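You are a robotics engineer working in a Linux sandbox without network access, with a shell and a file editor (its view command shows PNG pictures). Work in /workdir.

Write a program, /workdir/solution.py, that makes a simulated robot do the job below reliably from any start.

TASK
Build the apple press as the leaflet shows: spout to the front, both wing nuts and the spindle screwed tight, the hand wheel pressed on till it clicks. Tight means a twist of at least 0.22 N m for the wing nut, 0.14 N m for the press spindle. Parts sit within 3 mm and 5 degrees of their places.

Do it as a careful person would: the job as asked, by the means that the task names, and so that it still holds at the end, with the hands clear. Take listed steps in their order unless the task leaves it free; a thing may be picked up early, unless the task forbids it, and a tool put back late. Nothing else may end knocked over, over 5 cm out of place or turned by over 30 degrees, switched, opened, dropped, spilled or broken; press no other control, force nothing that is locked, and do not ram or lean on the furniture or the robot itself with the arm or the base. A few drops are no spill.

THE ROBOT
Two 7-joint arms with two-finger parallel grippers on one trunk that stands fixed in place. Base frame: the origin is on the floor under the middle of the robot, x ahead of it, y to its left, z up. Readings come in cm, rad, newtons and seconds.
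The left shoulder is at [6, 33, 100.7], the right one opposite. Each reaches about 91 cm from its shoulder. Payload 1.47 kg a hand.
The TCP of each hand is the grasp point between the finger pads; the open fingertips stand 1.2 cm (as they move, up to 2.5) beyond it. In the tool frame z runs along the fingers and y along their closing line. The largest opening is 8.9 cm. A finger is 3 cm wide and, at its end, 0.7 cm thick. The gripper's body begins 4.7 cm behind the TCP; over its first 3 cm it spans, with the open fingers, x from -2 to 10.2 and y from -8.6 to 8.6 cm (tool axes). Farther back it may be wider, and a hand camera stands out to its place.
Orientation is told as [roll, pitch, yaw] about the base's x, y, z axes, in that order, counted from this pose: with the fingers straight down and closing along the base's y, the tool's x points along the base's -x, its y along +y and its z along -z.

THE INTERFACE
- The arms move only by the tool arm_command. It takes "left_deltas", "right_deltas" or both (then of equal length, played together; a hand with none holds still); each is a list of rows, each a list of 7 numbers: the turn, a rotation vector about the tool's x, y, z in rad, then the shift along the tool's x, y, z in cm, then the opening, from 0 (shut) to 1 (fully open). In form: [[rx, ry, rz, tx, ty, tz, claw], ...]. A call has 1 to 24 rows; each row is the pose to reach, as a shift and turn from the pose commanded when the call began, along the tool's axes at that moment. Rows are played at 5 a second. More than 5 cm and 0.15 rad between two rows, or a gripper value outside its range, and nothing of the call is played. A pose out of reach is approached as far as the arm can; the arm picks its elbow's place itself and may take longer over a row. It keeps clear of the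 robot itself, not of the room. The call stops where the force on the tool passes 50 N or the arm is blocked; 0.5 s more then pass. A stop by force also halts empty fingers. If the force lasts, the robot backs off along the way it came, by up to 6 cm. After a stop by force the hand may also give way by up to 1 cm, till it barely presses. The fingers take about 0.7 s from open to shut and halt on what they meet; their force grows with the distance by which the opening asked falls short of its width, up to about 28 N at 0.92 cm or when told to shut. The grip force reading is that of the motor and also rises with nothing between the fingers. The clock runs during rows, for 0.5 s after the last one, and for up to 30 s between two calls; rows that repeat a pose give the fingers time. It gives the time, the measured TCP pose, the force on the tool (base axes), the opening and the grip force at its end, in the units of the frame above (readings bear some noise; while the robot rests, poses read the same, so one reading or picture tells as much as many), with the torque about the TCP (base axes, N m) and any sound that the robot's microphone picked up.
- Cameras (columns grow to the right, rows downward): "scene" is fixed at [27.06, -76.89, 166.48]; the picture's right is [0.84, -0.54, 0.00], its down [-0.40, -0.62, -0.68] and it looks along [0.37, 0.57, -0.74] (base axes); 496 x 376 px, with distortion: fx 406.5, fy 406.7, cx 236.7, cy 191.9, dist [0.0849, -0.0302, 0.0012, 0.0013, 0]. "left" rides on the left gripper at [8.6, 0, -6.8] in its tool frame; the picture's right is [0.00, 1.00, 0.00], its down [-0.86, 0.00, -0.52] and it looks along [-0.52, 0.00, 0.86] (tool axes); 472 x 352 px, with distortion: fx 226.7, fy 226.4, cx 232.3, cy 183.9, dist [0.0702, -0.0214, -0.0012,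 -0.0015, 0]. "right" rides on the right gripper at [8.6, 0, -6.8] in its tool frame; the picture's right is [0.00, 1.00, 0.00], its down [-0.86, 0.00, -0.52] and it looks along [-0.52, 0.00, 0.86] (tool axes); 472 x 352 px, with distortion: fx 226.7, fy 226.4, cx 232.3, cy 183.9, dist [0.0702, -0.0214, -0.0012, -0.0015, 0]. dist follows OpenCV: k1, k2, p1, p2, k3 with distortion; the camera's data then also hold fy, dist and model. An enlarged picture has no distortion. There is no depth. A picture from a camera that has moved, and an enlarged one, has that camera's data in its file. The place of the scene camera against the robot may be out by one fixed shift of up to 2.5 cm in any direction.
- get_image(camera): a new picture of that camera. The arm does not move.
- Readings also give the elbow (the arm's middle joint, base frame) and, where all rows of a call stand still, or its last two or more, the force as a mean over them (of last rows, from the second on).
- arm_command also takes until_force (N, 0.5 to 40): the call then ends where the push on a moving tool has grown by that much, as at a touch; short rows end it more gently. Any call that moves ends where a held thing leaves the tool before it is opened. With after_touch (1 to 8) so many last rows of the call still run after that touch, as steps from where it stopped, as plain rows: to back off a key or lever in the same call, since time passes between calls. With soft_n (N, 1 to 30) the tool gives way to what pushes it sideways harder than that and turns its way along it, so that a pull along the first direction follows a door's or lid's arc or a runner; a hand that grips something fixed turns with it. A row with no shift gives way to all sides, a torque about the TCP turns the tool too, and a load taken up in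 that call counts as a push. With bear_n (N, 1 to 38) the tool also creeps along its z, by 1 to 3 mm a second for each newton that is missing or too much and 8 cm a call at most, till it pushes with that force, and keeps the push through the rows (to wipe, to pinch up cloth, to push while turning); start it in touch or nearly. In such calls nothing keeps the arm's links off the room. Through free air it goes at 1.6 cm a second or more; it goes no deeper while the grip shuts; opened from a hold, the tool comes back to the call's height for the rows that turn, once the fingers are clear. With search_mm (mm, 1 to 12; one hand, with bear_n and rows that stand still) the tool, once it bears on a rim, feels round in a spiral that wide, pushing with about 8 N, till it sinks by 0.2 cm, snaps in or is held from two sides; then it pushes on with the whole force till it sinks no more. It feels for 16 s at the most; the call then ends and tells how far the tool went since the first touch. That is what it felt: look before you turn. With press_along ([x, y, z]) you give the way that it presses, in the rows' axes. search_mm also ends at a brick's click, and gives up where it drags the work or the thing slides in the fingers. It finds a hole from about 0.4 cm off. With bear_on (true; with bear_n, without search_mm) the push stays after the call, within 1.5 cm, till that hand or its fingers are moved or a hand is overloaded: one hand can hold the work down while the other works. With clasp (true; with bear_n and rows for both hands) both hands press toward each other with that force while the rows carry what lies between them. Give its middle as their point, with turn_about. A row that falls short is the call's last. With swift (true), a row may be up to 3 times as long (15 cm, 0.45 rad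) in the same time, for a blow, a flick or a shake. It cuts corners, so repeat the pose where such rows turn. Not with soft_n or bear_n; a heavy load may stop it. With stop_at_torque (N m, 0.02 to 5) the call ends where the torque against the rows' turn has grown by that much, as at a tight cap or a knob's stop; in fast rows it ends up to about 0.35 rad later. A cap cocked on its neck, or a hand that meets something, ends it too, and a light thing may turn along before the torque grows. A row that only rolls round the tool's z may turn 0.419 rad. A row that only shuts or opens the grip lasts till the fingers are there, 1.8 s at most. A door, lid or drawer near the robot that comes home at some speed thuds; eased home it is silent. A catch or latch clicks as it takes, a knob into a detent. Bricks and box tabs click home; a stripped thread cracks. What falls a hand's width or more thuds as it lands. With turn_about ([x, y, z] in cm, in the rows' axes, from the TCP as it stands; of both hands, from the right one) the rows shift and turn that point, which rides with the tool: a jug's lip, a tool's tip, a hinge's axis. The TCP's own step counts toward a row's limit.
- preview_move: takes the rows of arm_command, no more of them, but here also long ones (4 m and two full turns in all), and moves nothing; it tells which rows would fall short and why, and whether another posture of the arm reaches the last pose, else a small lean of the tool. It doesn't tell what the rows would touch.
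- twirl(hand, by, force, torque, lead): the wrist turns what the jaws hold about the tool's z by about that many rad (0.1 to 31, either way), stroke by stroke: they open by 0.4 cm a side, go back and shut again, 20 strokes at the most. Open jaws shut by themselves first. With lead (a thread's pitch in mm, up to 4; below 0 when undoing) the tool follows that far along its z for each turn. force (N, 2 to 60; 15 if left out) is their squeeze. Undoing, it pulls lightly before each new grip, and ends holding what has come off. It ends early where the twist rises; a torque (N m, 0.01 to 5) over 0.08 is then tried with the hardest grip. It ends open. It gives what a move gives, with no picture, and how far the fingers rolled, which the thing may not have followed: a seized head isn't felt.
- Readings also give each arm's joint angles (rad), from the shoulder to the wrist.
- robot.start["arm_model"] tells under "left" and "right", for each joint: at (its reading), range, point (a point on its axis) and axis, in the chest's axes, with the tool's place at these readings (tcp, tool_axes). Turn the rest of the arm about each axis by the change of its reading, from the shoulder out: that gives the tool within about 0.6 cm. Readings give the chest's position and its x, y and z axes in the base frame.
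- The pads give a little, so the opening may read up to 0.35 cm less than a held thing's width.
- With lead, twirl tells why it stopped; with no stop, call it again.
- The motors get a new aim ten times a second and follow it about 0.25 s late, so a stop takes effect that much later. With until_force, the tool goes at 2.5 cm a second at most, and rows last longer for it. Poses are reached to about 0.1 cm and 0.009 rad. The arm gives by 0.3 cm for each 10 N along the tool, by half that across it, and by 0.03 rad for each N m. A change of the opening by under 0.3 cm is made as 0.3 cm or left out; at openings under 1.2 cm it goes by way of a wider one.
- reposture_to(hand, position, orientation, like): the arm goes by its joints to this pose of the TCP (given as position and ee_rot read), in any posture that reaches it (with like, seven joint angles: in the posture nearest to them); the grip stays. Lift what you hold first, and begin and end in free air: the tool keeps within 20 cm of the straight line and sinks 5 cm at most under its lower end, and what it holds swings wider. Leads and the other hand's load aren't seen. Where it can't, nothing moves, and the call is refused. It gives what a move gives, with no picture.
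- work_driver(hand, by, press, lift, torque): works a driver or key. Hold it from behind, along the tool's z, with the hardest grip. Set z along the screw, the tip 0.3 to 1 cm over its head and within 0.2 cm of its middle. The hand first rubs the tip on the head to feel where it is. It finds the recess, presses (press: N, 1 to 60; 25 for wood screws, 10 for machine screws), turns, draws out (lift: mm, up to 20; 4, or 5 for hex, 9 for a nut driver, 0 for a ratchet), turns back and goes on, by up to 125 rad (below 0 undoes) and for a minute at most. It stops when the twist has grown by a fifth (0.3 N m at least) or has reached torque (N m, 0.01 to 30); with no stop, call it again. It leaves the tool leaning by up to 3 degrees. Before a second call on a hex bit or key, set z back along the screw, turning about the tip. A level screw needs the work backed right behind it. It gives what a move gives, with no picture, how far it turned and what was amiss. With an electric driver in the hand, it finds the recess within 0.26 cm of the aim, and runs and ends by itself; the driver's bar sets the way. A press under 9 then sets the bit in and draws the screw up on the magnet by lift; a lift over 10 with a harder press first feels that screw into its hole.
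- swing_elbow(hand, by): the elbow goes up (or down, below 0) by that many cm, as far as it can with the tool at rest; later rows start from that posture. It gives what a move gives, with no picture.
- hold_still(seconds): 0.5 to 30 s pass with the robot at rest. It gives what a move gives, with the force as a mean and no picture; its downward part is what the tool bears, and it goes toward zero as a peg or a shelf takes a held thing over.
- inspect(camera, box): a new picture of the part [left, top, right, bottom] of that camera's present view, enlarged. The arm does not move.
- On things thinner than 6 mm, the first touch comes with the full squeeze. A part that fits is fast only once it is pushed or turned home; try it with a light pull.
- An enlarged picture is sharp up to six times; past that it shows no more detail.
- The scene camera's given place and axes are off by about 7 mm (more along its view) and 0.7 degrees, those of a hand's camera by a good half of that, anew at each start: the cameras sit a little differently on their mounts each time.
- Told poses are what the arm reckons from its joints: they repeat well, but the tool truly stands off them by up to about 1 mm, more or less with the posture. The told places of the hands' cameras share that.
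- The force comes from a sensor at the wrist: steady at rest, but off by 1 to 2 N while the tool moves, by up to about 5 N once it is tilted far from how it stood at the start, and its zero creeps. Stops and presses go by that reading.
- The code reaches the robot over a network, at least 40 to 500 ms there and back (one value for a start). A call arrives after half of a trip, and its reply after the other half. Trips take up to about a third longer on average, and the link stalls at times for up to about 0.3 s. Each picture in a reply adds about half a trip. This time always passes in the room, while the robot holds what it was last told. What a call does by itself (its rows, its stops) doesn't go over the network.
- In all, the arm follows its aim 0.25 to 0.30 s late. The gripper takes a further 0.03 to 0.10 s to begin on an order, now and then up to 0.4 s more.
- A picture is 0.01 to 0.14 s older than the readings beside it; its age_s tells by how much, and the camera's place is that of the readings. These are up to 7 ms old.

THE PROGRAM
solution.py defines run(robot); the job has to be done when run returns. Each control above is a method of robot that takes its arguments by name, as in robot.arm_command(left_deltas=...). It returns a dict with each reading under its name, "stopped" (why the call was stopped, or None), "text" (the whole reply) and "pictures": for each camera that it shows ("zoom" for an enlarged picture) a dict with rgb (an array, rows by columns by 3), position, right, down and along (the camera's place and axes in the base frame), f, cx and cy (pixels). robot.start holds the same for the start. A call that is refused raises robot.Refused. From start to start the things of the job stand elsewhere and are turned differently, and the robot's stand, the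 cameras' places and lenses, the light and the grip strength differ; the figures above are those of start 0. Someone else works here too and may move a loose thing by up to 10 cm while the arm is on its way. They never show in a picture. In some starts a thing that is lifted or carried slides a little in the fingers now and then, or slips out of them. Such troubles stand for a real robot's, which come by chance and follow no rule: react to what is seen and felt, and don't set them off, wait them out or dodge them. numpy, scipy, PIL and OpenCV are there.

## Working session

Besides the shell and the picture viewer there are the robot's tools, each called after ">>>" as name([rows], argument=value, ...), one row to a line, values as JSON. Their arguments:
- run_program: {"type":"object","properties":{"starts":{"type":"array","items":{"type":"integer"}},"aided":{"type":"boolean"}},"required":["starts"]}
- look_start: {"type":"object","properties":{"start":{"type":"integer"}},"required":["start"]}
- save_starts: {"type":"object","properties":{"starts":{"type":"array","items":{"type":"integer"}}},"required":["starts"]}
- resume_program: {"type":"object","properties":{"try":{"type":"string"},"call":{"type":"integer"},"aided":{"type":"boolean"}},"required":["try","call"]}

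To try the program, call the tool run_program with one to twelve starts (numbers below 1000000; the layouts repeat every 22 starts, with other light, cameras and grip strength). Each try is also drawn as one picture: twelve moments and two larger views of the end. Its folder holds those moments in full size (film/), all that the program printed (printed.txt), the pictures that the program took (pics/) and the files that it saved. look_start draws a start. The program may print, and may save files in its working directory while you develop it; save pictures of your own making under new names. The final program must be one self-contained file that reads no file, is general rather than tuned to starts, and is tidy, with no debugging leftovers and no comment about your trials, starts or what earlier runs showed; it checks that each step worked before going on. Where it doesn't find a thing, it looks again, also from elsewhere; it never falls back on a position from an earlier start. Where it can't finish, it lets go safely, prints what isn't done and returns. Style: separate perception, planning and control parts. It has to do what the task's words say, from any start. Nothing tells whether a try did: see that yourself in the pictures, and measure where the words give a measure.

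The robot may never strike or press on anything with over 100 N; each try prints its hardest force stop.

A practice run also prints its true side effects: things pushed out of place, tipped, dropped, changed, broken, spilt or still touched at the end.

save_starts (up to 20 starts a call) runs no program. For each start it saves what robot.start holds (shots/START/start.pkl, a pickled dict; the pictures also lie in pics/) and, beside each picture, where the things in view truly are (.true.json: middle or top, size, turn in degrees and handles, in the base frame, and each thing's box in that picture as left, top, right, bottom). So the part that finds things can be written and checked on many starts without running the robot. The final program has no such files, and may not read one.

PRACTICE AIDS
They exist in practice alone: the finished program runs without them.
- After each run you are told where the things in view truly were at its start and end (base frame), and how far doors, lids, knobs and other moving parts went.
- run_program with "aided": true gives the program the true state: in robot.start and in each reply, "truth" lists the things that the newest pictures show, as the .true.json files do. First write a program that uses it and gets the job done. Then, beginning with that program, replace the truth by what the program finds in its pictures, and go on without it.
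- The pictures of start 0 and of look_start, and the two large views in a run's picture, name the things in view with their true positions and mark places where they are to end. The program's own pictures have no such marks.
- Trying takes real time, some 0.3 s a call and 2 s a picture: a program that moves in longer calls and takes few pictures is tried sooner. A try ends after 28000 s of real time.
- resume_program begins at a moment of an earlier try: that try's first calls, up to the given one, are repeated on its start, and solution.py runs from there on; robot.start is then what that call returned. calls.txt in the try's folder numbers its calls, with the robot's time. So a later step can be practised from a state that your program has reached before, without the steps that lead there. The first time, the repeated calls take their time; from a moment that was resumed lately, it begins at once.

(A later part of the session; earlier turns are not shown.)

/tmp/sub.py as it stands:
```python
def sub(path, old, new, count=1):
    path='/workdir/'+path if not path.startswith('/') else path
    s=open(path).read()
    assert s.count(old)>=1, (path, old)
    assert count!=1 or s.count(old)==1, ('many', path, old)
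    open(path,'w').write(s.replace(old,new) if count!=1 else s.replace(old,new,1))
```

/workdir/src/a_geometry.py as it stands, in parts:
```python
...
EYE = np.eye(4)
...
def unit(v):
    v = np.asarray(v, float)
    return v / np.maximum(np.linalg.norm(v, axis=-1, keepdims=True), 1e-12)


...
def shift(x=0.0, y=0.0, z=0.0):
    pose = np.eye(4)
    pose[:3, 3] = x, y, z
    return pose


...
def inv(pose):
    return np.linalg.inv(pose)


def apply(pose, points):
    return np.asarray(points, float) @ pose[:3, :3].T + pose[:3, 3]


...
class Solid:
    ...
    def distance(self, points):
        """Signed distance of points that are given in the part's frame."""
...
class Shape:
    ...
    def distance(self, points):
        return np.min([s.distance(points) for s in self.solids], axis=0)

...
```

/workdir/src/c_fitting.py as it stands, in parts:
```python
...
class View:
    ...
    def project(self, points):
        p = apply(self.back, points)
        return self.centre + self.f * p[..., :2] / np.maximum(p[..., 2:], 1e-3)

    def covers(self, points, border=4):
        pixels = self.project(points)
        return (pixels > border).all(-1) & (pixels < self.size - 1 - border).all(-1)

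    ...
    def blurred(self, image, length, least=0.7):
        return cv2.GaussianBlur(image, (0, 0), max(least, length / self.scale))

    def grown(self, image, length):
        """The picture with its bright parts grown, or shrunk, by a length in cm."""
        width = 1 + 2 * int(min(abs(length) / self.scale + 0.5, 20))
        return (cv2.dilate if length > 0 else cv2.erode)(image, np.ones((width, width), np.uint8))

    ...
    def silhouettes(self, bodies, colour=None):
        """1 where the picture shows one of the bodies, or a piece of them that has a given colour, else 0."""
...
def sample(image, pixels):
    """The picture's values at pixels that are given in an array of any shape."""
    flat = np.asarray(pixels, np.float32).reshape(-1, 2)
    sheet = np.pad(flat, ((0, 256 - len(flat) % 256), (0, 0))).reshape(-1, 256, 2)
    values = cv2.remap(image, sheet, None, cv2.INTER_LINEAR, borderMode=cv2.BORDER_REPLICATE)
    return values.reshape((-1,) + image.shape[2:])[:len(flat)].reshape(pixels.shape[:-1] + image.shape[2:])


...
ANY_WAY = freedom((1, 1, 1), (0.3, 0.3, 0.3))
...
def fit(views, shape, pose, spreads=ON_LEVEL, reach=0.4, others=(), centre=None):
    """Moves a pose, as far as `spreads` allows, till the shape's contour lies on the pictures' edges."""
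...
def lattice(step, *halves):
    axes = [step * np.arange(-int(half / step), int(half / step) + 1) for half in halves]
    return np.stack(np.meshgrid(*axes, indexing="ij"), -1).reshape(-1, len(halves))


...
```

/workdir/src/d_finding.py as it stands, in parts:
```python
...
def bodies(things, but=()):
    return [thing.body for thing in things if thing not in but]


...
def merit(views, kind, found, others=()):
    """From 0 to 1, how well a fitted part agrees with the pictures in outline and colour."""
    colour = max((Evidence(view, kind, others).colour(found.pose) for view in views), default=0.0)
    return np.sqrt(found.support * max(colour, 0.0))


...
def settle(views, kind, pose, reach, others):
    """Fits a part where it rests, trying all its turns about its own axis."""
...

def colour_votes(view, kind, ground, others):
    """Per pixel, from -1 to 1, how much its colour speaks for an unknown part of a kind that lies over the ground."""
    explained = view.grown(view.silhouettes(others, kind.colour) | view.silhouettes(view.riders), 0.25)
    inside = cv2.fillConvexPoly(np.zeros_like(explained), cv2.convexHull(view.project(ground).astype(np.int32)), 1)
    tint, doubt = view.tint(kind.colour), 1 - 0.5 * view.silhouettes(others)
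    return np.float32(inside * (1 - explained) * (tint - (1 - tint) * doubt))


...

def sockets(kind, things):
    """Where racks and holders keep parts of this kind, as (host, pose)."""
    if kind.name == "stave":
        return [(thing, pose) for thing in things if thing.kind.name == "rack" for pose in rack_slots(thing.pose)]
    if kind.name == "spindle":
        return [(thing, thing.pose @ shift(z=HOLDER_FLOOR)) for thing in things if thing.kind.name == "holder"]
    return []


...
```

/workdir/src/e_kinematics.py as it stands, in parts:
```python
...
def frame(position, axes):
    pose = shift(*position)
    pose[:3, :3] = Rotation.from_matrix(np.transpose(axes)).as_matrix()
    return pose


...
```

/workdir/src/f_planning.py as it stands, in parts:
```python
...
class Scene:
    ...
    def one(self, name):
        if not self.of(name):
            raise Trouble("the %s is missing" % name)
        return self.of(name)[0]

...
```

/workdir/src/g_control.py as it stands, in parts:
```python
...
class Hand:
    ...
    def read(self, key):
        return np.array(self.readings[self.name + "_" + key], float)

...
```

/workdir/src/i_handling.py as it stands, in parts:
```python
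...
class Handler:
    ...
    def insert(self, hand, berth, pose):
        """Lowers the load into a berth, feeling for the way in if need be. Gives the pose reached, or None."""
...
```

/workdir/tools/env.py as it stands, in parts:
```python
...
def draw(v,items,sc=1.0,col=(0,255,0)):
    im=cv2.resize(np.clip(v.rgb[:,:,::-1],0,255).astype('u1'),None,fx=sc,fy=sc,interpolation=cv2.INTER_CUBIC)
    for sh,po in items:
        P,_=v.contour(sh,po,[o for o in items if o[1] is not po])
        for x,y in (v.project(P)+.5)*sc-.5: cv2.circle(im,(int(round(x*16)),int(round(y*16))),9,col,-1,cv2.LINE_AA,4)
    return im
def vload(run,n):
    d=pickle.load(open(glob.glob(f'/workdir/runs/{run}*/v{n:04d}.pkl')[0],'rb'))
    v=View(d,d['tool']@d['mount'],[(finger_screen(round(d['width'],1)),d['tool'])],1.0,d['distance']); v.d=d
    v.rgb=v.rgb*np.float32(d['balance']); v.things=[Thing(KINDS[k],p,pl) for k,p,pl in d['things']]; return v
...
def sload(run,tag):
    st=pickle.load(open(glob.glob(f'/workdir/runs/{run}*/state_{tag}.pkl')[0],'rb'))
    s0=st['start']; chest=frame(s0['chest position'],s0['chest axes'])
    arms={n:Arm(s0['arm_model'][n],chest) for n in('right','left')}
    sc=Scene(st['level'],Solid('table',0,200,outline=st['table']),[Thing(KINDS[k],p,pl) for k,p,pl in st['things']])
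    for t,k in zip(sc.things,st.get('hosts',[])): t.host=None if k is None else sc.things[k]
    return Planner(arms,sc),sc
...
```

```bash
cd /workdir && sed -n 1,20p src/a_geometry.py && sed -n 14,130p src/c_fitting.py && sed -n 250,256p src/c_fitting.py && cat tools/env.py tools/sub.py && W=170 ./lg 044_start31 | grep -n -i "DROP\|askew" | head -30
```

```text
"""Builds the apple press with two arms.

The file has five parts: geometry, the catalogue of parts, perception, planning and control.
Lengths are in cm, angles in rad, and poses are 4 x 4 matrices in the robot's base frame.
"""
import collections
import contextlib
import functools
import itertools
from dataclasses import dataclass, field, replace

import cv2
import numpy as np
from scipy.spatial.transform import Rotation

# ======================================================================================
# Geometry
# ======================================================================================

PI = np.pi
class View:
    """An undistorted picture, the true pose of its camera and the things that ride in front of it."""

    def __init__(self, picture, pose, riders=(), balance=1.0, distance=48.0):
        self.rgb = np.asarray(picture["rgb"], np.float32) * np.float32(balance)
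        self.f, self.centre = picture["f"], np.array([picture["cx"], picture["cy"]])
        self.size = np.array(self.rgb.shape[1::-1])
        self.riders, self.scale = list(riders), distance / self.f
        self.place(pose)
        self._smooth, self._flow, self._tints = {}, {}, {}

    def place(self, pose):
        self.pose, self.back, self.eye = pose, inv(pose), pose[:3, 3]

    def project(self, points):
        p = apply(self.back, points)
        return self.centre + self.f * p[..., :2] / np.maximum(p[..., 2:], 1e-3)

    def covers(self, points, border=4):
        pixels = self.project(points)
        return (pixels > border).all(-1) & (pixels < self.size - 1 - border).all(-1)

    def pixel_size(self, point):
        return max(apply(self.back, point)[2], 1.0) / self.f

    def smooth(self, blur):
        blur = max(0.8, round(2 * blur) / 2)
        if blur not in self._smooth:
            self._smooth[blur] = cv2.GaussianBlur(self.rgb, (0, 0), blur)
        return self._smooth[blur]

    def blurred(self, image, length, least=0.7):
        return cv2.GaussianBlur(image, (0, 0), max(least, length / self.scale))

    def grown(self, image, length):
        """The picture with its bright parts grown, or shrunk, by a length in cm."""
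        width = 1 + 2 * int(min(abs(length) / self.scale + 0.5, 20))
        return (cv2.dilate if length > 0 else cv2.erode)(image, np.ones((width, width), np.uint8))

    def flow(self, blur):
        """Per pixel, the doubled direction of the colour gradient: length 1 at an edge, 0 on a plain face."""
        blur = max(1.0, round(2 * blur) / 2)
        if blur not in self._flow:
            image = self.smooth(max(0.8, 0.5 * blur))
            dx, dy = (cv2.Sobel(image, cv2.CV_32F, *order, scale=0.125) for order in ((1, 0), (0, 1)))
            xx, yy, xy = (dx * dx).sum(2), (dy * dy).sum(2), (dx * dy).sum(2)
            faint = (4.0 / max(1.0, 0.5 * blur)) ** 2
            flow = np.dstack([xx - yy, 2 * xy]) / (xx + yy + faint)[..., None]
            self._flow[blur] = cv2.GaussianBlur(flow, (0, 0), 0.5 * blur)
        return self._flow[blur]

    def tint(self, colour):
        """Per pixel, from 0 to 1, how much it looks like a material."""
        if not self._tints:
            logs = np.log(self.smooth(1.0) / TABLE_GREY + 0.03)
            red, yellow, light = logs[..., 0] - logs[..., 1], logs[..., 1] - logs[..., 2], logs.mean(2)
            grey = ramp(np.hypot(red, yellow), 0.2, 0.1)
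            plain = np.log(self.rgb.mean(2) + 12)
            busy = self.blurred(np.abs(self.blurred(plain, 0.05) - self.blurred(plain, 0.14, 1.4)), 0.12)
            self._tints = {
                "table": grey * ramp(light, -0.9, -0.6),
                "blue": ramp(yellow, -0.06, -0.16),
                "steel": grey * ramp(busy - np.percentile(busy, 35), 0.005, 0.022),
                "green": ramp(red, -0.08, -0.2),
                "red": ramp(red, 0.25, 0.45) * ramp(red - 2 * yellow, 0, 0.25),
                "brown": ramp(red, 0.12, 0.25) * ramp(light, -0.1, -0.35) * ramp(yellow - red, 0.2, 0.0),
                "wood": ramp(yellow, 0.08, 0.17) * ramp(yellow, 0.75, 0.55) * ramp(red, -0.05, 0.03) * ramp(light, -0.8, -0.5),
                "brass": ramp(yellow, 0.2, 0.4) * ramp(yellow - red, 0.1, 0.25)}
        return self._tints[colour]

    def in_sight(self, shape, pose, local, others):
        """Which of a shape's own points lie in the picture and are hidden by nothing."""
        points = apply(pose, local)
        seen = self.covers(points)
        seen[seen] = ~shape.hides(local[seen], apply(inv(pose), self.eye))
        middle = apply(pose, shape.middle) - self.eye
        for other, at in itertools.chain(self.riders, others):
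            to_other = apply(at, other.middle) - self.eye
            along = np.clip(to_other @ middle / (middle @ middle), 0, 1)
            if seen.any() and np.linalg.norm(to_other - along * middle) < other.extent + along * shape.extent:
                back = inv(at)
                seen[seen] = ~other.hides(apply(back, points[seen]), apply(back, self.eye))
        return seen

    def contour(self, shape, pose, others=(), limit=2000):
        """The visible outline and creases of a shape: points and tangents in the base frame."""
        rows = shape.edges
        sight = apply(inv(pose), self.eye) - rows[:, :3]
        a, b = (sight * rows[:, 6:9]).sum(1) > 0, (sight * rows[:, 9:12]).sum(1) > 0
        rows = thinned(rows[(a ^ b) | (a & (rows[:, 12] > 0))], limit)
        rows = moved_rows(pose, rows[self.in_sight(shape, pose, rows[:, :3], others), :6])
        return rows[:, :3], rows[:, 3:]

    def faces(self, kind, pose, others=(), limit=200):
        """Points on the visible faces of a part that have its main colour."""
        shape = kind.shape
        facing = (unit(apply(inv(pose), self.eye) - shape.points) * shape.skin[:, 3:]).sum(1) > 0.25
        local = thinned(shape.points[facing & (shape.colours == kind.colour)], limit)
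        return apply(pose, local[self.in_sight(shape, pose, local, others)])

    def silhouettes(self, bodies, colour=None):
        """1 where the picture shows one of the bodies, or a piece of them that has a given colour, else 0."""
        mask = np.zeros(self.size[::-1], np.uint8)
        for shape, pose in bodies:
            for solid in shape.solids:
                corners = apply(pose, solid.corners)
                if colour in (None, solid.colour) and apply(self.back, corners)[:, 2].min() > 2:
                    pixels = np.clip(self.project(corners), -4000, 4000).round().astype(np.int32)
                    cv2.fillConvexPoly(mask, cv2.convexHull(pixels), 1)
        return mask

    def surround(self, shape, pose, distance, limit=48):
        """Points that lie a distance outside a shape's outline in the picture."""
        lines, _ = cv2.findContours(self.grown(self.silhouettes([(shape, pose)]), distance), cv2.RETR_EXTERNAL,
                                    cv2.CHAIN_APPROX_NONE)
        pixels = thinned(np.vstack([np.zeros((0, 2))] + [line[:, 0] for line in lines]), limit)
        depth = apply(self.back @ pose, shape.middle)[2]
    return (sample(flow, pixels) * doubled).sum(2) * ((pixels > 0) & (pixels < view.size)).all(2)


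def lattice(step, *halves):
    axes = [step * np.arange(-int(half / step), int(half / step) + 1) for half in halves]
    return np.stack(np.meshgrid(*axes, indexing="ij"), -1).reshape(-1, len(halves))

import os,sys,glob,json,pickle,time; os.environ['OMP_NUM_THREADS']='1'; os.environ['OPENBLAS_NUM_THREADS']='1'
sys.path.insert(0,'/workdir/tools')
for _f in sorted(glob.glob('/workdir/src/[a-z]_*.py')): exec(compile(open(_f).read(),_f,'exec'))
cv2.setNumThreads(1); np.set_printoptions(suppress=True,linewidth=200,precision=3)
from mont import mont
def load(run,n):
    d=pickle.load(open(glob.glob(f'/workdir/runs/{run}/v{n:03d}.pkl')[0],'rb')); d['pic']=list(d['pictures'].values())[0]; return d
def toolpose(d):
    h=d['hand']; T=shift(*d[h+'_position']); T[:3,:3]=Rotation.from_euler('xyz',d[h+'_ee_rot']).as_matrix()@np.diag([-1,1,-1]); return T
def truth(s):
    T={}
    for c in('scene','left','right'):
        for t in json.load(open(f'/workdir/shots/{s}/pics/000_{c}.true.json'))['things']: T[(t['name'],tuple(t['centre']))]=t
    out=[]
    for t in T.values():
        n=t['name'].split()[-1]; P=shift(*t['centre'][:2],t['foot_top_z'][0])@turn(z=t['yaw']*DEG)
        out.append((n,P@shift(0,1.6) if n=='pan' else P))
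    return out
def draw(v,items,sc=1.0,col=(0,255,0)):
    im=cv2.resize(np.clip(v.rgb[:,:,::-1],0,255).astype('u1'),None,fx=sc,fy=sc,interpolation=cv2.INTER_CUBIC)
    for sh,po in items:
        P,_=v.contour(sh,po,[o for o in items if o[1] is not po])
        for x,y in (v.project(P)+.5)*sc-.5: cv2.circle(im,(int(round(x*16)),int(round(y*16))),9,col,-1,cv2.LINE_AA,4)
    return im
def vload(run,n):
    d=pickle.load(open(glob.glob(f'/workdir/runs/{run}*/v{n:04d}.pkl')[0],'rb'))
    v=View(d,d['tool']@d['mount'],[(finger_screen(round(d['width'],1)),d['tool'])],1.0,d['distance']); v.d=d
    v.rgb=v.rgb*np.float32(d['balance']); v.things=[Thing(KINDS[k],p,pl) for k,p,pl in d['things']]; return v
def bgr(v,gamma=1.0): return (255*(np.clip(v.rgb[:,:,::-1],0,255)/255)**gamma).astype('u1')
def sload(run,tag):
    st=pickle.load(open(glob.glob(f'/workdir/runs/{run}*/state_{tag}.pkl')[0],'rb'))
    s0=st['start']; chest=frame(s0['chest position'],s0['chest axes'])
    arms={n:Arm(s0['arm_model'][n],chest) for n in('right','left')}
    sc=Scene(st['level'],Solid('table',0,200,outline=st['table']),[Thing(KINDS[k],p,pl) for k,p,pl in st['things']])
    for t,k in zip(sc.things,st.get('hosts',[])): t.host=None if k is None else sc.things[k]
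    return Planner(arms,sc),sc
def chain(pl,thing,goal):
    for k in range(4):
        t=time.time(); m=pl.next_move(thing,goal)
        if m is None: print('  NONE %.1fs'%(time.time()-t)); return False
        print('  c%.1f %s w%.1f t%.0f>%.0f'%(m.cost,m.take.hand,m.take.grip.site.width,180-tilt_of(m.take.tool)/DEG,180-tilt_of(m.leave.tool)/DEG),m.leave.part[:3,3].round(1),'tilt %.0f'%(tilt_of(m.leave.part)/DEG),m.target is goal,'%.1fs'%(time.time()-t))
        thing.pose,thing.host=m.leave.part,m.target.host
        if m.target is goal: return True
def survey_views(run,small=True):
    d=glob.glob(f'/workdir/runs/{run}*')[0]; st=pickle.load(open(d+'/state_found.pkl','rb')); out=[]
    for k,f in enumerate(sorted(glob.glob(d+'/pics/*_zoom.json'),key=lambda f:int(os.path.basename(f).split('_')[0]))[6:21]):
        if (k%3!=0)!=small: continue
        j=json.load(open(f)); j['rgb']=cv2.imread(f[:-4]+'png')[:,:,::-1]; mount,bal,_=st['hands'][STATIONS[k//3][0]]
        tool=frame(j['position'],[j['right'],j['down'],j['along']]); u,_,w=np.linalg.svd(tool[:3,:3]); tool[:3,:3]=u@w; tool=tool@inv(CAMERA_MOUNT)
        out.append(View(j,tool@mount,[(finger_screen(8.9),tool)],bal))
    return out
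def sub(path, old, new, count=1):
    path='/workdir/'+path if not path.startswith('/') else path
    s=open(path).read()
    assert s.count(old)>=1, (path, old)
    assert count!=1 or s.count(old)==1, ('many', path, old)
    open(path,'w').write(s.replace(old,new) if count!=1 else s.replace(old,new,1))
5:[281] DROP [59.92 12.75 82.36] y-100.1 t0.0
7:[290] ASKEW VIEW [59.923 12.745 76.091]
8:[295] ASKEW VIEW [59.923 12.745 76.091]
9:[297] ASKEW VIEW [59.923 12.745 76.091]
10:[297] askew 0.00 [0. 0. 0.] y0.0 t0.0 [0. 0. 3.75] cpu 3.6 [([53.2, 17.7, 78.3], -100.0, 12), ([57.3, 15.4, 76.2], -152.0, 90)]
26:[329] DROP [51.86 13.19 83.88] y-99.8 t0.2
30:[337] ASKEW VIEW [51.859 13.184 76.091]
31:[340] ASKEW VIEW [51.859 13.184 76.091]
32:[348] ASKEW VIEW [51.859 13.184 76.091]
33:[348] askew 0.00 [0. 0. 0.] y0.0 t0.0 [0. 0. 3.75] cpu 4.0 [([53.2, 17.7, 78.3], -100.0, 12), ([-6.5, 25.6, 0.4], -121.0, 90), ([57.3, 15.4, 76.2], -152.0, 90)]
67:[401] DROP [55.57 25.93 81.41] y80.4 t0.1
70:[409] ASKEW VIEW [55.564 25.947 76.091]
71:[414] ASKEW VIEW [55.564 25.947 76.091]
72:[418] ASKEW VIEW [55.564 25.947 76.091]
73:[418] askew 0.00 [0. 0. 0.] y0.0 t0.0 [0. 0. 3.75] cpu 4.0 [([5.1, 27.1, 1.6], 40.0, 90), ([53.1, 17.7, 78.3], -100.0, 12), ([-6.5, 25.6, 0.4], -121.0, 90), ([61.0, 25.7,
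89:[558] DROP [56.01 22.65 84.35] y80.4 t0.1
91:[566] ASKEW VIEW [56.012 22.657 76.091]
92:[572] ASKEW VIEW [56.012 22.657 76.091]
93:[576] ASKEW VIEW [56.012 22.657 76.091]
94:[576] askew 0.00 [0. 0. 0.] y0.0 t0.0 [0. 0. 3.75] cpu 4.0 [([5.1, 27.1, 1.6], 40.0, 90), ([53.1, 17.7, 78.3], -100.0, 12), ([-6.5, 25.6, 0.4], -121.0, 90), ([61.0, 25.7,
```

```bash
cd /workdir && cat > /tmp/ed.py <<'EOF'
import re,sys
sys.path.insert(0,'/workdir/tools')
from sub import sub
s=open('/workdir/src/d_finding.py').read()
a=s.index('def colour_votes'); b=s.index('def sockets')
new='''def gaps(points, level, others):
    """How far points lie from the table and the other things; below 0 they lie inside one."""
    return np.min([points[:, 2] - level] + [shape.distance(apply(inv(at), points)) for shape, at in others], axis=0)


class Tumble:
    """Searches views from several sides for a part that has come to rest anyhow near a point: on others, or leaning."""

    STEP, HEIGHT, BROOD, PARENTS = 0.5, 20.0, 1500, 100

    def __init__(self, views, kind, point, radius, table, level, others):
        self.views, self.kind, self.level, self.others = views, kind, level, others
        self.random, reach = np.random.default_rng(0), radius + kind.shape.extent
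        centre = np.array([*point[:2], level + self.HEIGHT / 2 - 1])
        cells = centre + lattice(self.STEP, reach, reach, self.HEIGHT / 2)
        near = [(shape, at) for shape, at in others if np.linalg.norm(apply(at, shape.middle) - point) < 1.5 * reach + shape.extent]
        room, side = gaps(cells, level, near), 1 + 2 * int(reach / self.STEP)
        self.corner, self.room = cells[0], room.reshape(side, side, -1)
        ground = lattice(1.0, reach + 8, reach + 8, 0) + (*point[:2], level)
        self.votes = [self.colour_votes(view, ground[table.distance(ground) < 0]) for view in views]
        cells = cells[(np.abs(cells - point)[:, :2].max(1) < radius) & (room > 0) & (room < kind.shape.extent)]
        shares = sum(sample(view.blurred(np.maximum(image, 0), 0.3 * kind.shape.extent), view.project(cells)) * view.covers(cells)
                     for view, image in zip(views, self.votes))
        self.middles = cells[np.argsort(-shares)]

    def colour_votes(self, view, ground):
        """Per pixel, from -1 to 1, how much its colour speaks for an unknown part of the kind over the ground."""
        explained = view.grown(view.silhouettes(self.others, self.kind.colour) | view.silhouettes(view.riders), 0.25)
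        inside = cv2.fillConvexPoly(np.zeros_like(explained), cv2.convexHull(view.project(ground).astype(np.int32)), 1)
        tint, doubt = view.tint(self.kind.colour), 1 - 0.5 * view.silhouettes(self.others)
        return np.float32(inside * (1 - explained) * (tint - (1 - tint) * doubt))

    def fitness(self, points, normals, blur):
        """For sets of points on the part's skin, the votes that they cover, less how far they float or sink in."""
        room = ndimage.map_coordinates(self.room, np.moveaxis(points - self.corner, 2, 0) / self.STEP, order=1, mode="nearest")
        scores = -0.15 * np.abs(room.min(1))
        for view, image in zip(self.views, self.votes):
            facing = np.maximum((unit(view.eye - points) * normals).sum(2), 0)
            scores += (facing * sample(view.blurred(image, blur), view.project(points))).mean(1)
        return scores

    def breed(self, count):
        """The fittest pose that can be bred from random poses about the `count` likeliest middles."""
        shape, random = self.kind.shape, self.random
        skin = random.permutation(shape.skin[shape.colours == self.kind.colour])[:90]
        attitudes = Rotation.from_quat(random.normal(size=(self.BROOD, 4)))
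        middles = random.choice(self.middles[:count], self.BROOD)
        for scatter in np.geomspace(0.4, 0.03, 10):
            axes = attitudes.as_matrix().swapaxes(1, 2)
            scores = self.fitness((skin[:, :3] - shape.middle) @ axes + middles[:, None], skin[:, 3:] @ axes, 0.3 * scatter * shape.extent)
            parents = np.repeat(np.argsort(-scores)[:self.PARENTS], self.BROOD // self.PARENTS)
            best = frame(middles[parents[0]], axes[parents[0]]) @ shift(*-shape.middle)
            attitudes = Rotation.from_rotvec(random.normal(0, scatter, (self.BROOD, 3))) * attitudes[parents]
            middles = middles[parents] + random.normal(0, 0.5 * scatter * shape.extent, (self.BROOD, 3))
        return best

    def best(self):
        """The best pose in which the part rests on something, as (merit, pose)."""
        views, kind, others, found = self.views, self.kind, self.others, [(0.0, EYE)]
        for count in (30, 30, 100, 100, 300, 300, 1000, 1000):
            pose = fit(views, kind.shape, self.breed(count), ANY_WAY, 0.4, others).pose
            fitted = fit(views, kind.shape, settle(views, kind, pose, 0.15, others).pose, ANY_WAY, 0.12, others)
            points = apply(fitted.pose, kind.shape.points)
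            if abs(gaps(points, self.level, others).min()) < 0.45 and sum(view.covers(points).all() for view in views) > 1:
                found.append((merit(views, kind, fitted, others), fitted.pose))
        return max(found, key=lambda entry: entry[0])


'''
open('/workdir/src/d_finding.py','w').write(s[:a]+new+s[b:])
sub('src/a_geometry.py','from scipy.spatial','from scipy import ndimage\nfrom scipy.spatial')
EOF
python3 /tmp/ed.py; grep -n "^def frame" -A8 src/*.py
cat > /tmp/c.py <<'EOF'
exec(open('/workdir/tools/env.py').read())
pl,sc=sload('041_start31','basket_disc')
rows=[]
for ns,point in (((290,295,297),(59.9,12.7,76.1)),((337,340,348),(51.86,13.18,76.1)),((409,414,418),(55.56,25.95,76.1)),((566,572,576),(56,22.66,76.1))):
    views=[vload('044',n) for n in ns]
    things=views[0].things; t=[t for t in things if t.kind.name=='stave' and t.pose[2,3]>80 and np.linalg.norm(t.pose[:2,3]-point[:2])<1][0]; others=bodies(things,[t]); kind=t.kind
    t0=time.time()
    T=Tumble(views,kind,np.array(point),10,sc.table,sc.level,others); t1=time.time()
    v,pose=T.best(); print(ns,'%.2f'%v,apply(pose,kind.shape.middle),pose[2,:3],'%.1f %.1f'%(t1-t0,time.time()-t1))
    rows.append(np.hstack([cv2.resize(draw(w,[(kind.shape,pose)]),(400,300)) for w in views]))
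cv2.imwrite('/workdir/tmp/x.png',np.vstack(rows))
EOF
python3 /tmp/c.py;  W=400 ./lg 044_start31 | grep "askew 0" | cut -c60-
```

```text
src/e_kinematics.py:7:def frame(position, axes):
src/e_kinematics.py-8-    pose = shift(*position)
src/e_kinematics.py-9-    pose[:3, :3] = Rotation.from_matrix(np.transpose(axes)).as_matrix()
src/e_kinematics.py-10-    return pose
src/e_kinematics.py-11-
src/e_kinematics.py-12-
src/e_kinematics.py-13-def shifted(poses, offsets):
src/e_kinematics.py-14-    """Poses moved by offsets in the base frame; both broadcast."""
src/e_kinematics.py-15-    shape = np.broadcast_shapes(poses.shape[:-2], np.shape(offsets)[:-1])
(290, 295, 297) 0.84 [57.282 15.389 76.747] [-0.42   0.908  0.016] 0.3 4.7
(337, 340, 348) 0.97 [57.301 15.426 76.353] [-0.197 -0.979 -0.047] 0.3 4.8
(409, 414, 418) 0.00 [0.   0.   3.75] [0. 0. 1.] 0.3 4.9
(566, 572, 576) 0.73 [56.988 16.099 77.521] [-0.557  0.83  -0.02 ] 0.3 4.4
[([53.2, 17.7, 78.3], -100.0, 12), ([57.3, 15.4, 76.2], -152.0, 90)]
[([53.2, 17.7, 78.3], -100.0, 12), ([-6.5, 25.6, 0.4], -121.0, 90), ([57.3, 15.4, 76.2], -152.0, 90)]
[([5.1, 27.1, 1.6], 40.0, 90), ([53.1, 17.7, 78.3], -100.0, 12), ([-6.5, 25.6, 0.4], -121.0, 90), ([61.0, 25.7, 78.3], -100.0, 12), ([57.3, 15.5, 76.2], -152.0, 90)]
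[([5.1, 27.1, 1.6], 40.0, 90), ([53.1, 17.7, 78.3], -100.0, 12), ([-6.5, 25.6, 0.4], -121.0, 90), ([61.0, 25.7, 78.3], -100.0, 12), ([57.3, 15.5, 76.2], -152.0, 90)]
```

View /workdir/tmp/x.png

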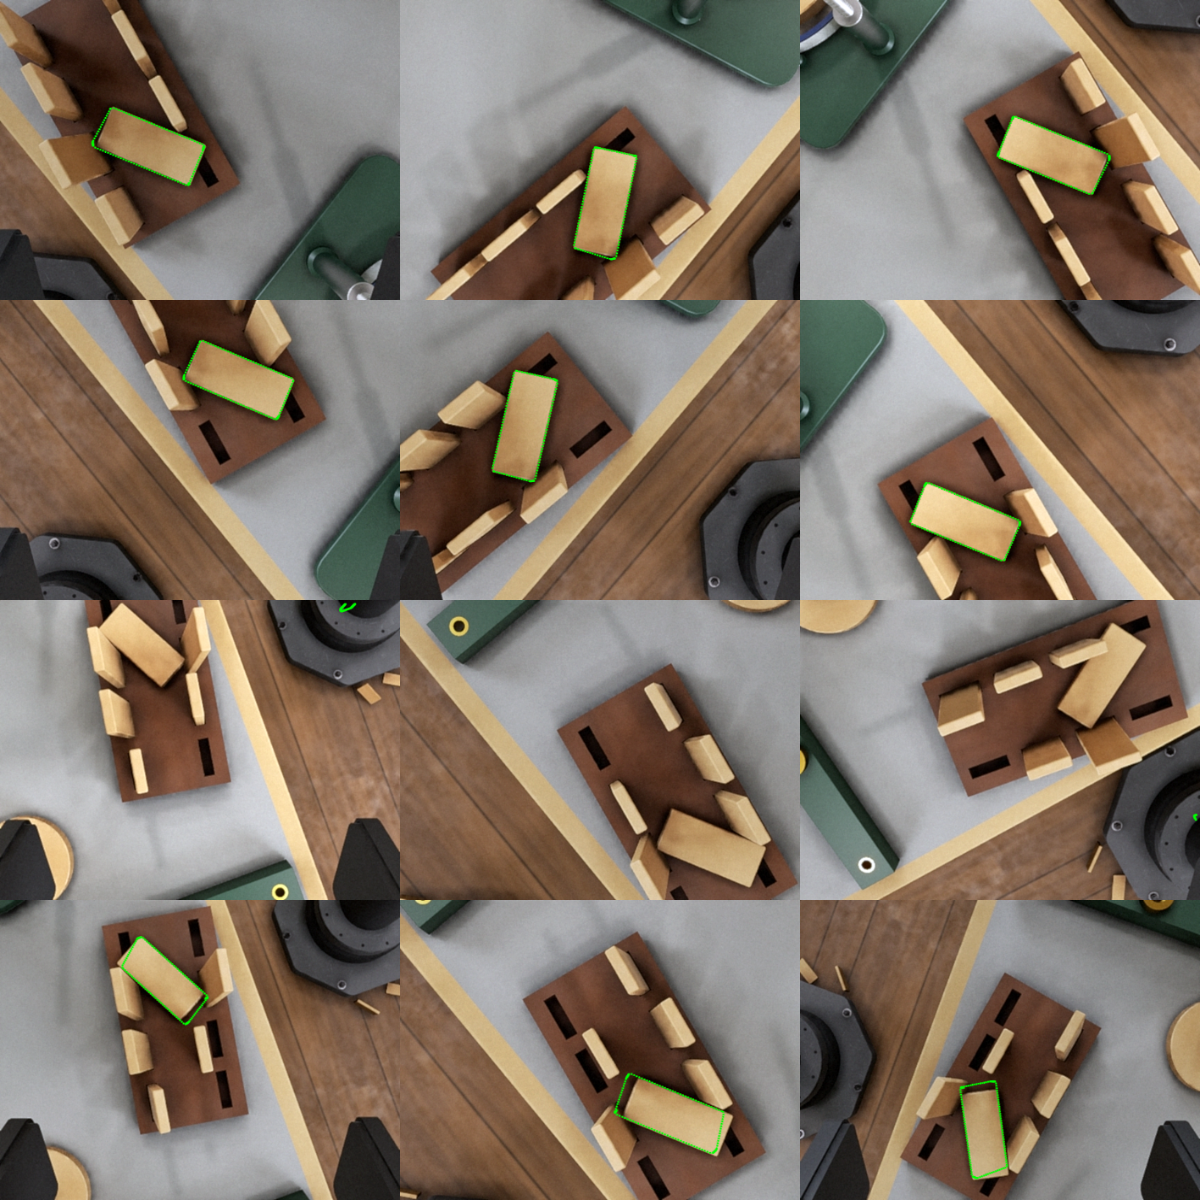

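```bash
cd /workdir && ls runs | wc -l && grep -n "Lost(\|Trouble(" src/g_control.py && grep -i -H "slip\|dropped\|shifted in" runs/*/printed.txt | cut -c1-150 | head -50; cat src/g_control.py | sed -n 1,221p
```

```text
44
64:            raise Trouble("%s was refused: %s" % (control, refusal))
71:                raise Lost(self.load, "slipped")
98:            raise Trouble("the %s hand did not arrive: %s" % (self.name, stopped or "out of reach"))
runs/033_start7/printed.txt:cross beam: the beam slipped
runs/034_start11/printed.txt:first spacer: the spacer slipped
runs/034_start11/printed.txt:hand wheel: the wheel slipped
runs/036_start9/printed.txt:spindle: the spindle slipped
runs/040_start27/printed.txt:cross beam: the beam slipped
runs/040_start27/printed.txt:hand wheel: the wheel slipped
runs/040_start32/printed.txt:juice pan: the pan slipped
runs/040_start32/printed.txt:basket disc: the disc slipped
runs/040_start32/printed.txt:basket hoop: the hoop slipped
runs/040_start32/printed.txt:cross beam: the beam slipped
runs/041_start45/printed.txt:stave 4: the stave slipped
runs/043_start45/printed.txt:basket hoop: the hoop slipped
runs/044_start31/printed.txt:stave 1: the stave slipped
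runs/044_start31/printed.txt:stave 1: the stave slipped
runs/044_start31/printed.txt:stave 1: the stave slipped
runs/044_start31/printed.txt:stave 1: the stave slipped


# ======================================================================================
# Control: moving the hands
# ======================================================================================

FAST, STEADY, SLOW, CREEP = 3.0, 1.0, 0.35, 0.1
ROW_TURN, ROWS_PER_CALL = 0.11, 22
HARDEST_GRIP, SNUG, KNOCK = 28.0, 0.08, 12.0
DOWN = turn(y=PI)


def line(start, goal, step):
    """Poses on the straight way between two poses, at most `step` apart."""
    distance, angle = gap(start, goal)
    count = int(max(distance / step, angle / ROW_TURN)) + 1
    return [blend(start, goal, (k + 1) / count) for k in range(count)]


def outward(x, y, z, tilt):
    """A tool pose with the camera on the far side and the fingers tilted away from the robot."""
    return shift(x, y, z) @ turn(z=PI) @ turn(y=tilt) @ DOWN


class Hand:
    """One arm with its gripper and camera.

    `aim` is the pose last commanded, `load` the thing that the hand holds, `grasp` that thing's pose in it,
    `span` the opening with which it was taken, and `tare` the twist read just before the jaws shut.
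    """

    def __init__(self, robot, readings, sounds, name, arm):
        self.robot, self.readings, self.sounds, self.name, self.arm = robot, readings, sounds, name, arm
        self.lens = {key: value for key, value in robot.start["pictures"][name].items() if key != "rgb"}
        self.mount, self.balance = CAMERA_MOUNT, 1.0
        self.aim, self.claw = self.pose, 1.0
        self.load, self.grasp, self.span, self.tare = None, EYE, 0.0, 0.0
        self.rest = outward(40, 1.5 * arm.shoulder[1], 112, 25 * DEG)

    def read(self, key):
        return np.array(self.readings[self.name + "_" + key], float)

    @property
    def pose(self):
        return frame(self.read("position"), Rotation.from_euler("xyz", self.read("ee_rot")).as_matrix().T) @ DOWN

    @property
    def joints(self):
        return self.read("joint angles")

    @property
    def width(self):
        return float(self.read("grip_width"))

    @property
    def balls(self):
        return hand_with(self.width, (self.load.kind.shape, self.grasp) if self.load else None)

    def call(self, control, **arguments):
        """Calls a control of the robot and keeps its readings. Gives why it was stopped, or None."""
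        try:
            reply = getattr(self.robot, control)(**arguments)
        except self.robot.Refused as refusal:
            raise Trouble("%s was refused: %s" % (control, refusal))
        self.readings.update(reply)
        self.sounds.append(str(reply.get("heard", "")))
        if self.load:
            self.load.pose = self.pose @ self.grasp
            if "left the tool" in (reply["stopped"] or "") or self.width < 0.8 * self.span - 0.1:
                self.aim = self.pose
                raise Lost(self.load, "slipped")
        return reply["stopped"]

    def rows(self, steps, **guards):
        """Plays rows of (turn, shift), and rests at the last."""
        rows = [[*map(float, step), self.claw] for step in steps]
        return self.call("arm_command", **{self.name + "_deltas": rows + 2 * rows[-1:]}, **guards)

    def follow(self, poses, **guards):
        """Leads the tool through poses, one a row. Gives why it was stopped, or None."""
        for first in range(0, len(poses), ROWS_PER_CALL):
            path = np.array([self.aim, *poses[first:first + ROWS_PER_CALL]])
            stopped = self.rows([(*rotvec(step), *step[:3, 3]) for step in inv(self.aim) @ path[1:]], **guards)
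            if stopped:
                way = [pose for a, b in zip(path, path[1:]) for pose in [a, *line(a, b, 0.05)]]
                self.aim = min(way, key=lambda pose: np.linalg.norm((pose - self.pose)[:3, 3])) if guards else self.pose
                return stopped
            self.aim = path[-1]
        return None

    def pass_through(self, poses, **guards):
        """Follows poses in free air, checks that the last is reached, and corrects the reckoned aim by it."""
        stopped = self.follow(poses, **guards)
        miss = inv(self.aim) @ self.pose
        shifts, angles = (error - np.clip(error, -grain, grain) for error, grain in ((miss[:3, 3], 0.08), (rotvec(miss), 0.006)))
        self.aim = self.aim @ shift(*shifts) @ turn(*angles)
        if stopped or gap(self.pose, poses[-1])[0] > 1.0:
            raise Trouble("the %s hand did not arrive: %s" % (self.name, stopped or "out of reach"))

    def go(self, goal, step=STEADY, **guards):
        distance, angle = gap(self.aim, goal)
        if distance > 0.03 or angle > 0.003:
            self.pass_through(line(self.aim, goal, step), **guards)

    def feel(self, goal, step, force):
        """Moves toward a pose till something is touched, and tells whether it was."""
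        return self.follow(line(self.aim, goal, step), until_force=force) is not None

    def seek(self, force, width):
        """Bears down, and feels round in a spiral (mm wide) till the load sinks in."""
        self.rows([np.zeros(6)], bear_n=force, search_mm=width, press_along=(-self.aim[2, :3]).tolist())
        self.aim = self.pose

    def twirl(self, angle, lead):
        """Turns a screw stroke by stroke, and tells whether it came to a stop. The jaws end open."""
        stopped = self.call("twirl", hand=self.name, by=angle, lead=lead, torque=SNUG, force=HARDEST_GRIP)
        self.aim, self.claw = self.pose, self.width / FULL_OPENING
        return stopped is not None

    def twist(self, torque):
        """Rolls the shut hand slowly clockwise, and tells whether what it holds took the torque."""
        backward = max(0.0, self.tare - self.read("ft_torque")[2])
        rows = [(0, 0, LAST_TURN * (k + 1) / ROWS_PER_CALL, 0, 0, 0) for k in range(ROWS_PER_CALL)]
        stopped = self.rows(rows, stop_at_torque=float(torque + backward))
        self.aim = self.pose
        return "torque grew" in (stopped or "")

    def relax(self):
        """Stops pushing: the aim goes to where the tool is."""
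        if gap(self.aim, self.pose)[0] > 0.15:
            self.follow(line(self.aim, self.pose, SLOW))

    def swing(self, first, last):
        """Leads the tool along the way that it takes when all joints turn at once between two postures."""
        tools = self.arm.chain(np.linspace(first, last, 21))[0]
        steps = np.array([gap(a, b) for a, b in zip(tools, tools[1:])])
        count = 2 + int(1.25 * 20 * (steps / (FAST, ROW_TURN)).max())
        shares = np.linspace(0, 1, count + 1)[1:, None]
        self.pass_through(self.arm.chain(first + (last - first) * (shares - 0.04 * np.sin(2 * PI * shares)))[0])

    def take_posture(self, pose, joints):
        angles = Rotation.from_matrix((pose @ DOWN)[:3, :3]).as_euler("xyz")
        self.call("reposture_to", hand=self.name, position=pose[:3, 3].tolist(), orientation=angles.tolist(), like=joints.tolist())
        self.call("hold_still", seconds=0.6)
        self.aim = pose if gap(pose, self.pose)[0] < 0.2 else self.pose

    def open_to(self, opening):
        claw = float(np.clip(opening / FULL_OPENING, 0, 1))
        if abs(claw - self.claw) > 0.01:
            self.claw = claw
            self.rows([np.zeros(6)])

    def shut(self):
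        self.tare = self.read("ft_torque")[2]
        self.open_to(0)

    def picture(self, box):
        return self.robot.inspect(camera=self.name, box=[int(side) for side in box])["pictures"]["zoom"]

    def view_of(self, picture, tool, opening, distance=48.0):
        return View(picture, tool @ self.mount, [(finger_screen(round(opening, 1)), tool)], self.balance, distance)

    def pixels(self, points):
        """Where points lie in the camera's whole, distorted picture."""
        p = apply(inv(self.pose @ self.mount), points)
        flat = np.clip(p[:, :2] / np.maximum(p[:, 2:], 1.0), -1.2, 1.2)
        squares, (k1, k2) = (flat ** 2).sum(1, keepdims=True), self.lens["dist"][:2]
        return flat * (1 + k1 * squares + k2 * squares ** 2) * self.lens["f"] + (self.lens["cx"], self.lens["cy"])

    def look(self, points, margin=1.0):
        """An enlarged view that takes in the points, as far as the camera sees them."""
        pixels, size = self.pixels(points), np.array(self.robot.start["pictures"][self.name]["rgb"].shape[1::-1])
        distance = max(5.0, apply(inv(self.pose @ self.mount), np.mean(points, axis=0))[2])
        border = margin * self.lens["f"] / distance
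        low, high = np.clip(pixels.min(0) - border, 0, size), np.clip(pixels.max(0) + border, 0, size)
        half = size * np.clip(((high - low) / size).max(), 1 / 6, 1) / 2
        centre = np.clip((low + high) / 2, half, size - half)
        return self.view_of(self.picture([*centre - half, *centre + half]), self.pose, self.width, distance)


class Mover:
    """Moves the hands about the scene, one at a time, while the other rests at its side."""

    def __init__(self, robot):
        self.readings, self.sounds = dict(robot.start), []
        chest = frame(robot.start["chest position"], robot.start["chest axes"])
        arms = {name: Arm(robot.start["arm_model"][name], chest) for name in ("right", "left")}
        self.hands = {name: Hand(robot, self.readings, self.sounds, name, arm) for name, arm in arms.items()}
        self.scene = Scene()
        self.planner = Planner(arms, self.scene)

    def heard_snap(self):
        return any("snap" in sound or "click" in sound for sound in self.sounds)

    def unfold(self):
        """Brings both arms to rest, in the kind of posture that the planner reckons with."""
        for hand in self.hands.values():
            hand.take_posture(hand.rest, hand.arm.solve(hand.rest)[0][0])

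    def rest(self, hand):
        if gap(hand.pose, hand.rest)[0] > 3:
            self._travel(hand, hand.rest, hand.arm.solve(hand.rest)[0][0])

    def travel(self, hand, goal, joints=None, opening=None):
        """Goes through free air to a pose, and on the way sets the fingers of an empty hand."""
        for other in self.hands.values():
            if other is not hand:
                self.rest(other)
        self._travel(hand, goal, hand.arm.solve(goal, joints)[0][0], opening)

    def _travel(self, hand, goal, joints, opening=None):
        arriving = hand.balls if opening is None else hand_with(opening)
        out, postures, into = self.planner.route(hand.name, (hand.aim, hand.joints, hand.balls), (goal, joints, arriving), [hand.load])
        hand.go(out, STEADY if hand.load else 2 * STEADY)
        if opening is not None:
            hand.claw = min(1.0, opening / FULL_OPENING)
        for first, last in zip(postures, postures[1:]):
            hand.swing(first, last)
        if np.abs(hand.joints - postures[-1]).max() > 0.5:
            hand.take_posture(into, postures[-1])
        hand.go(goal, STEADY, until_force=KNOCK)
```

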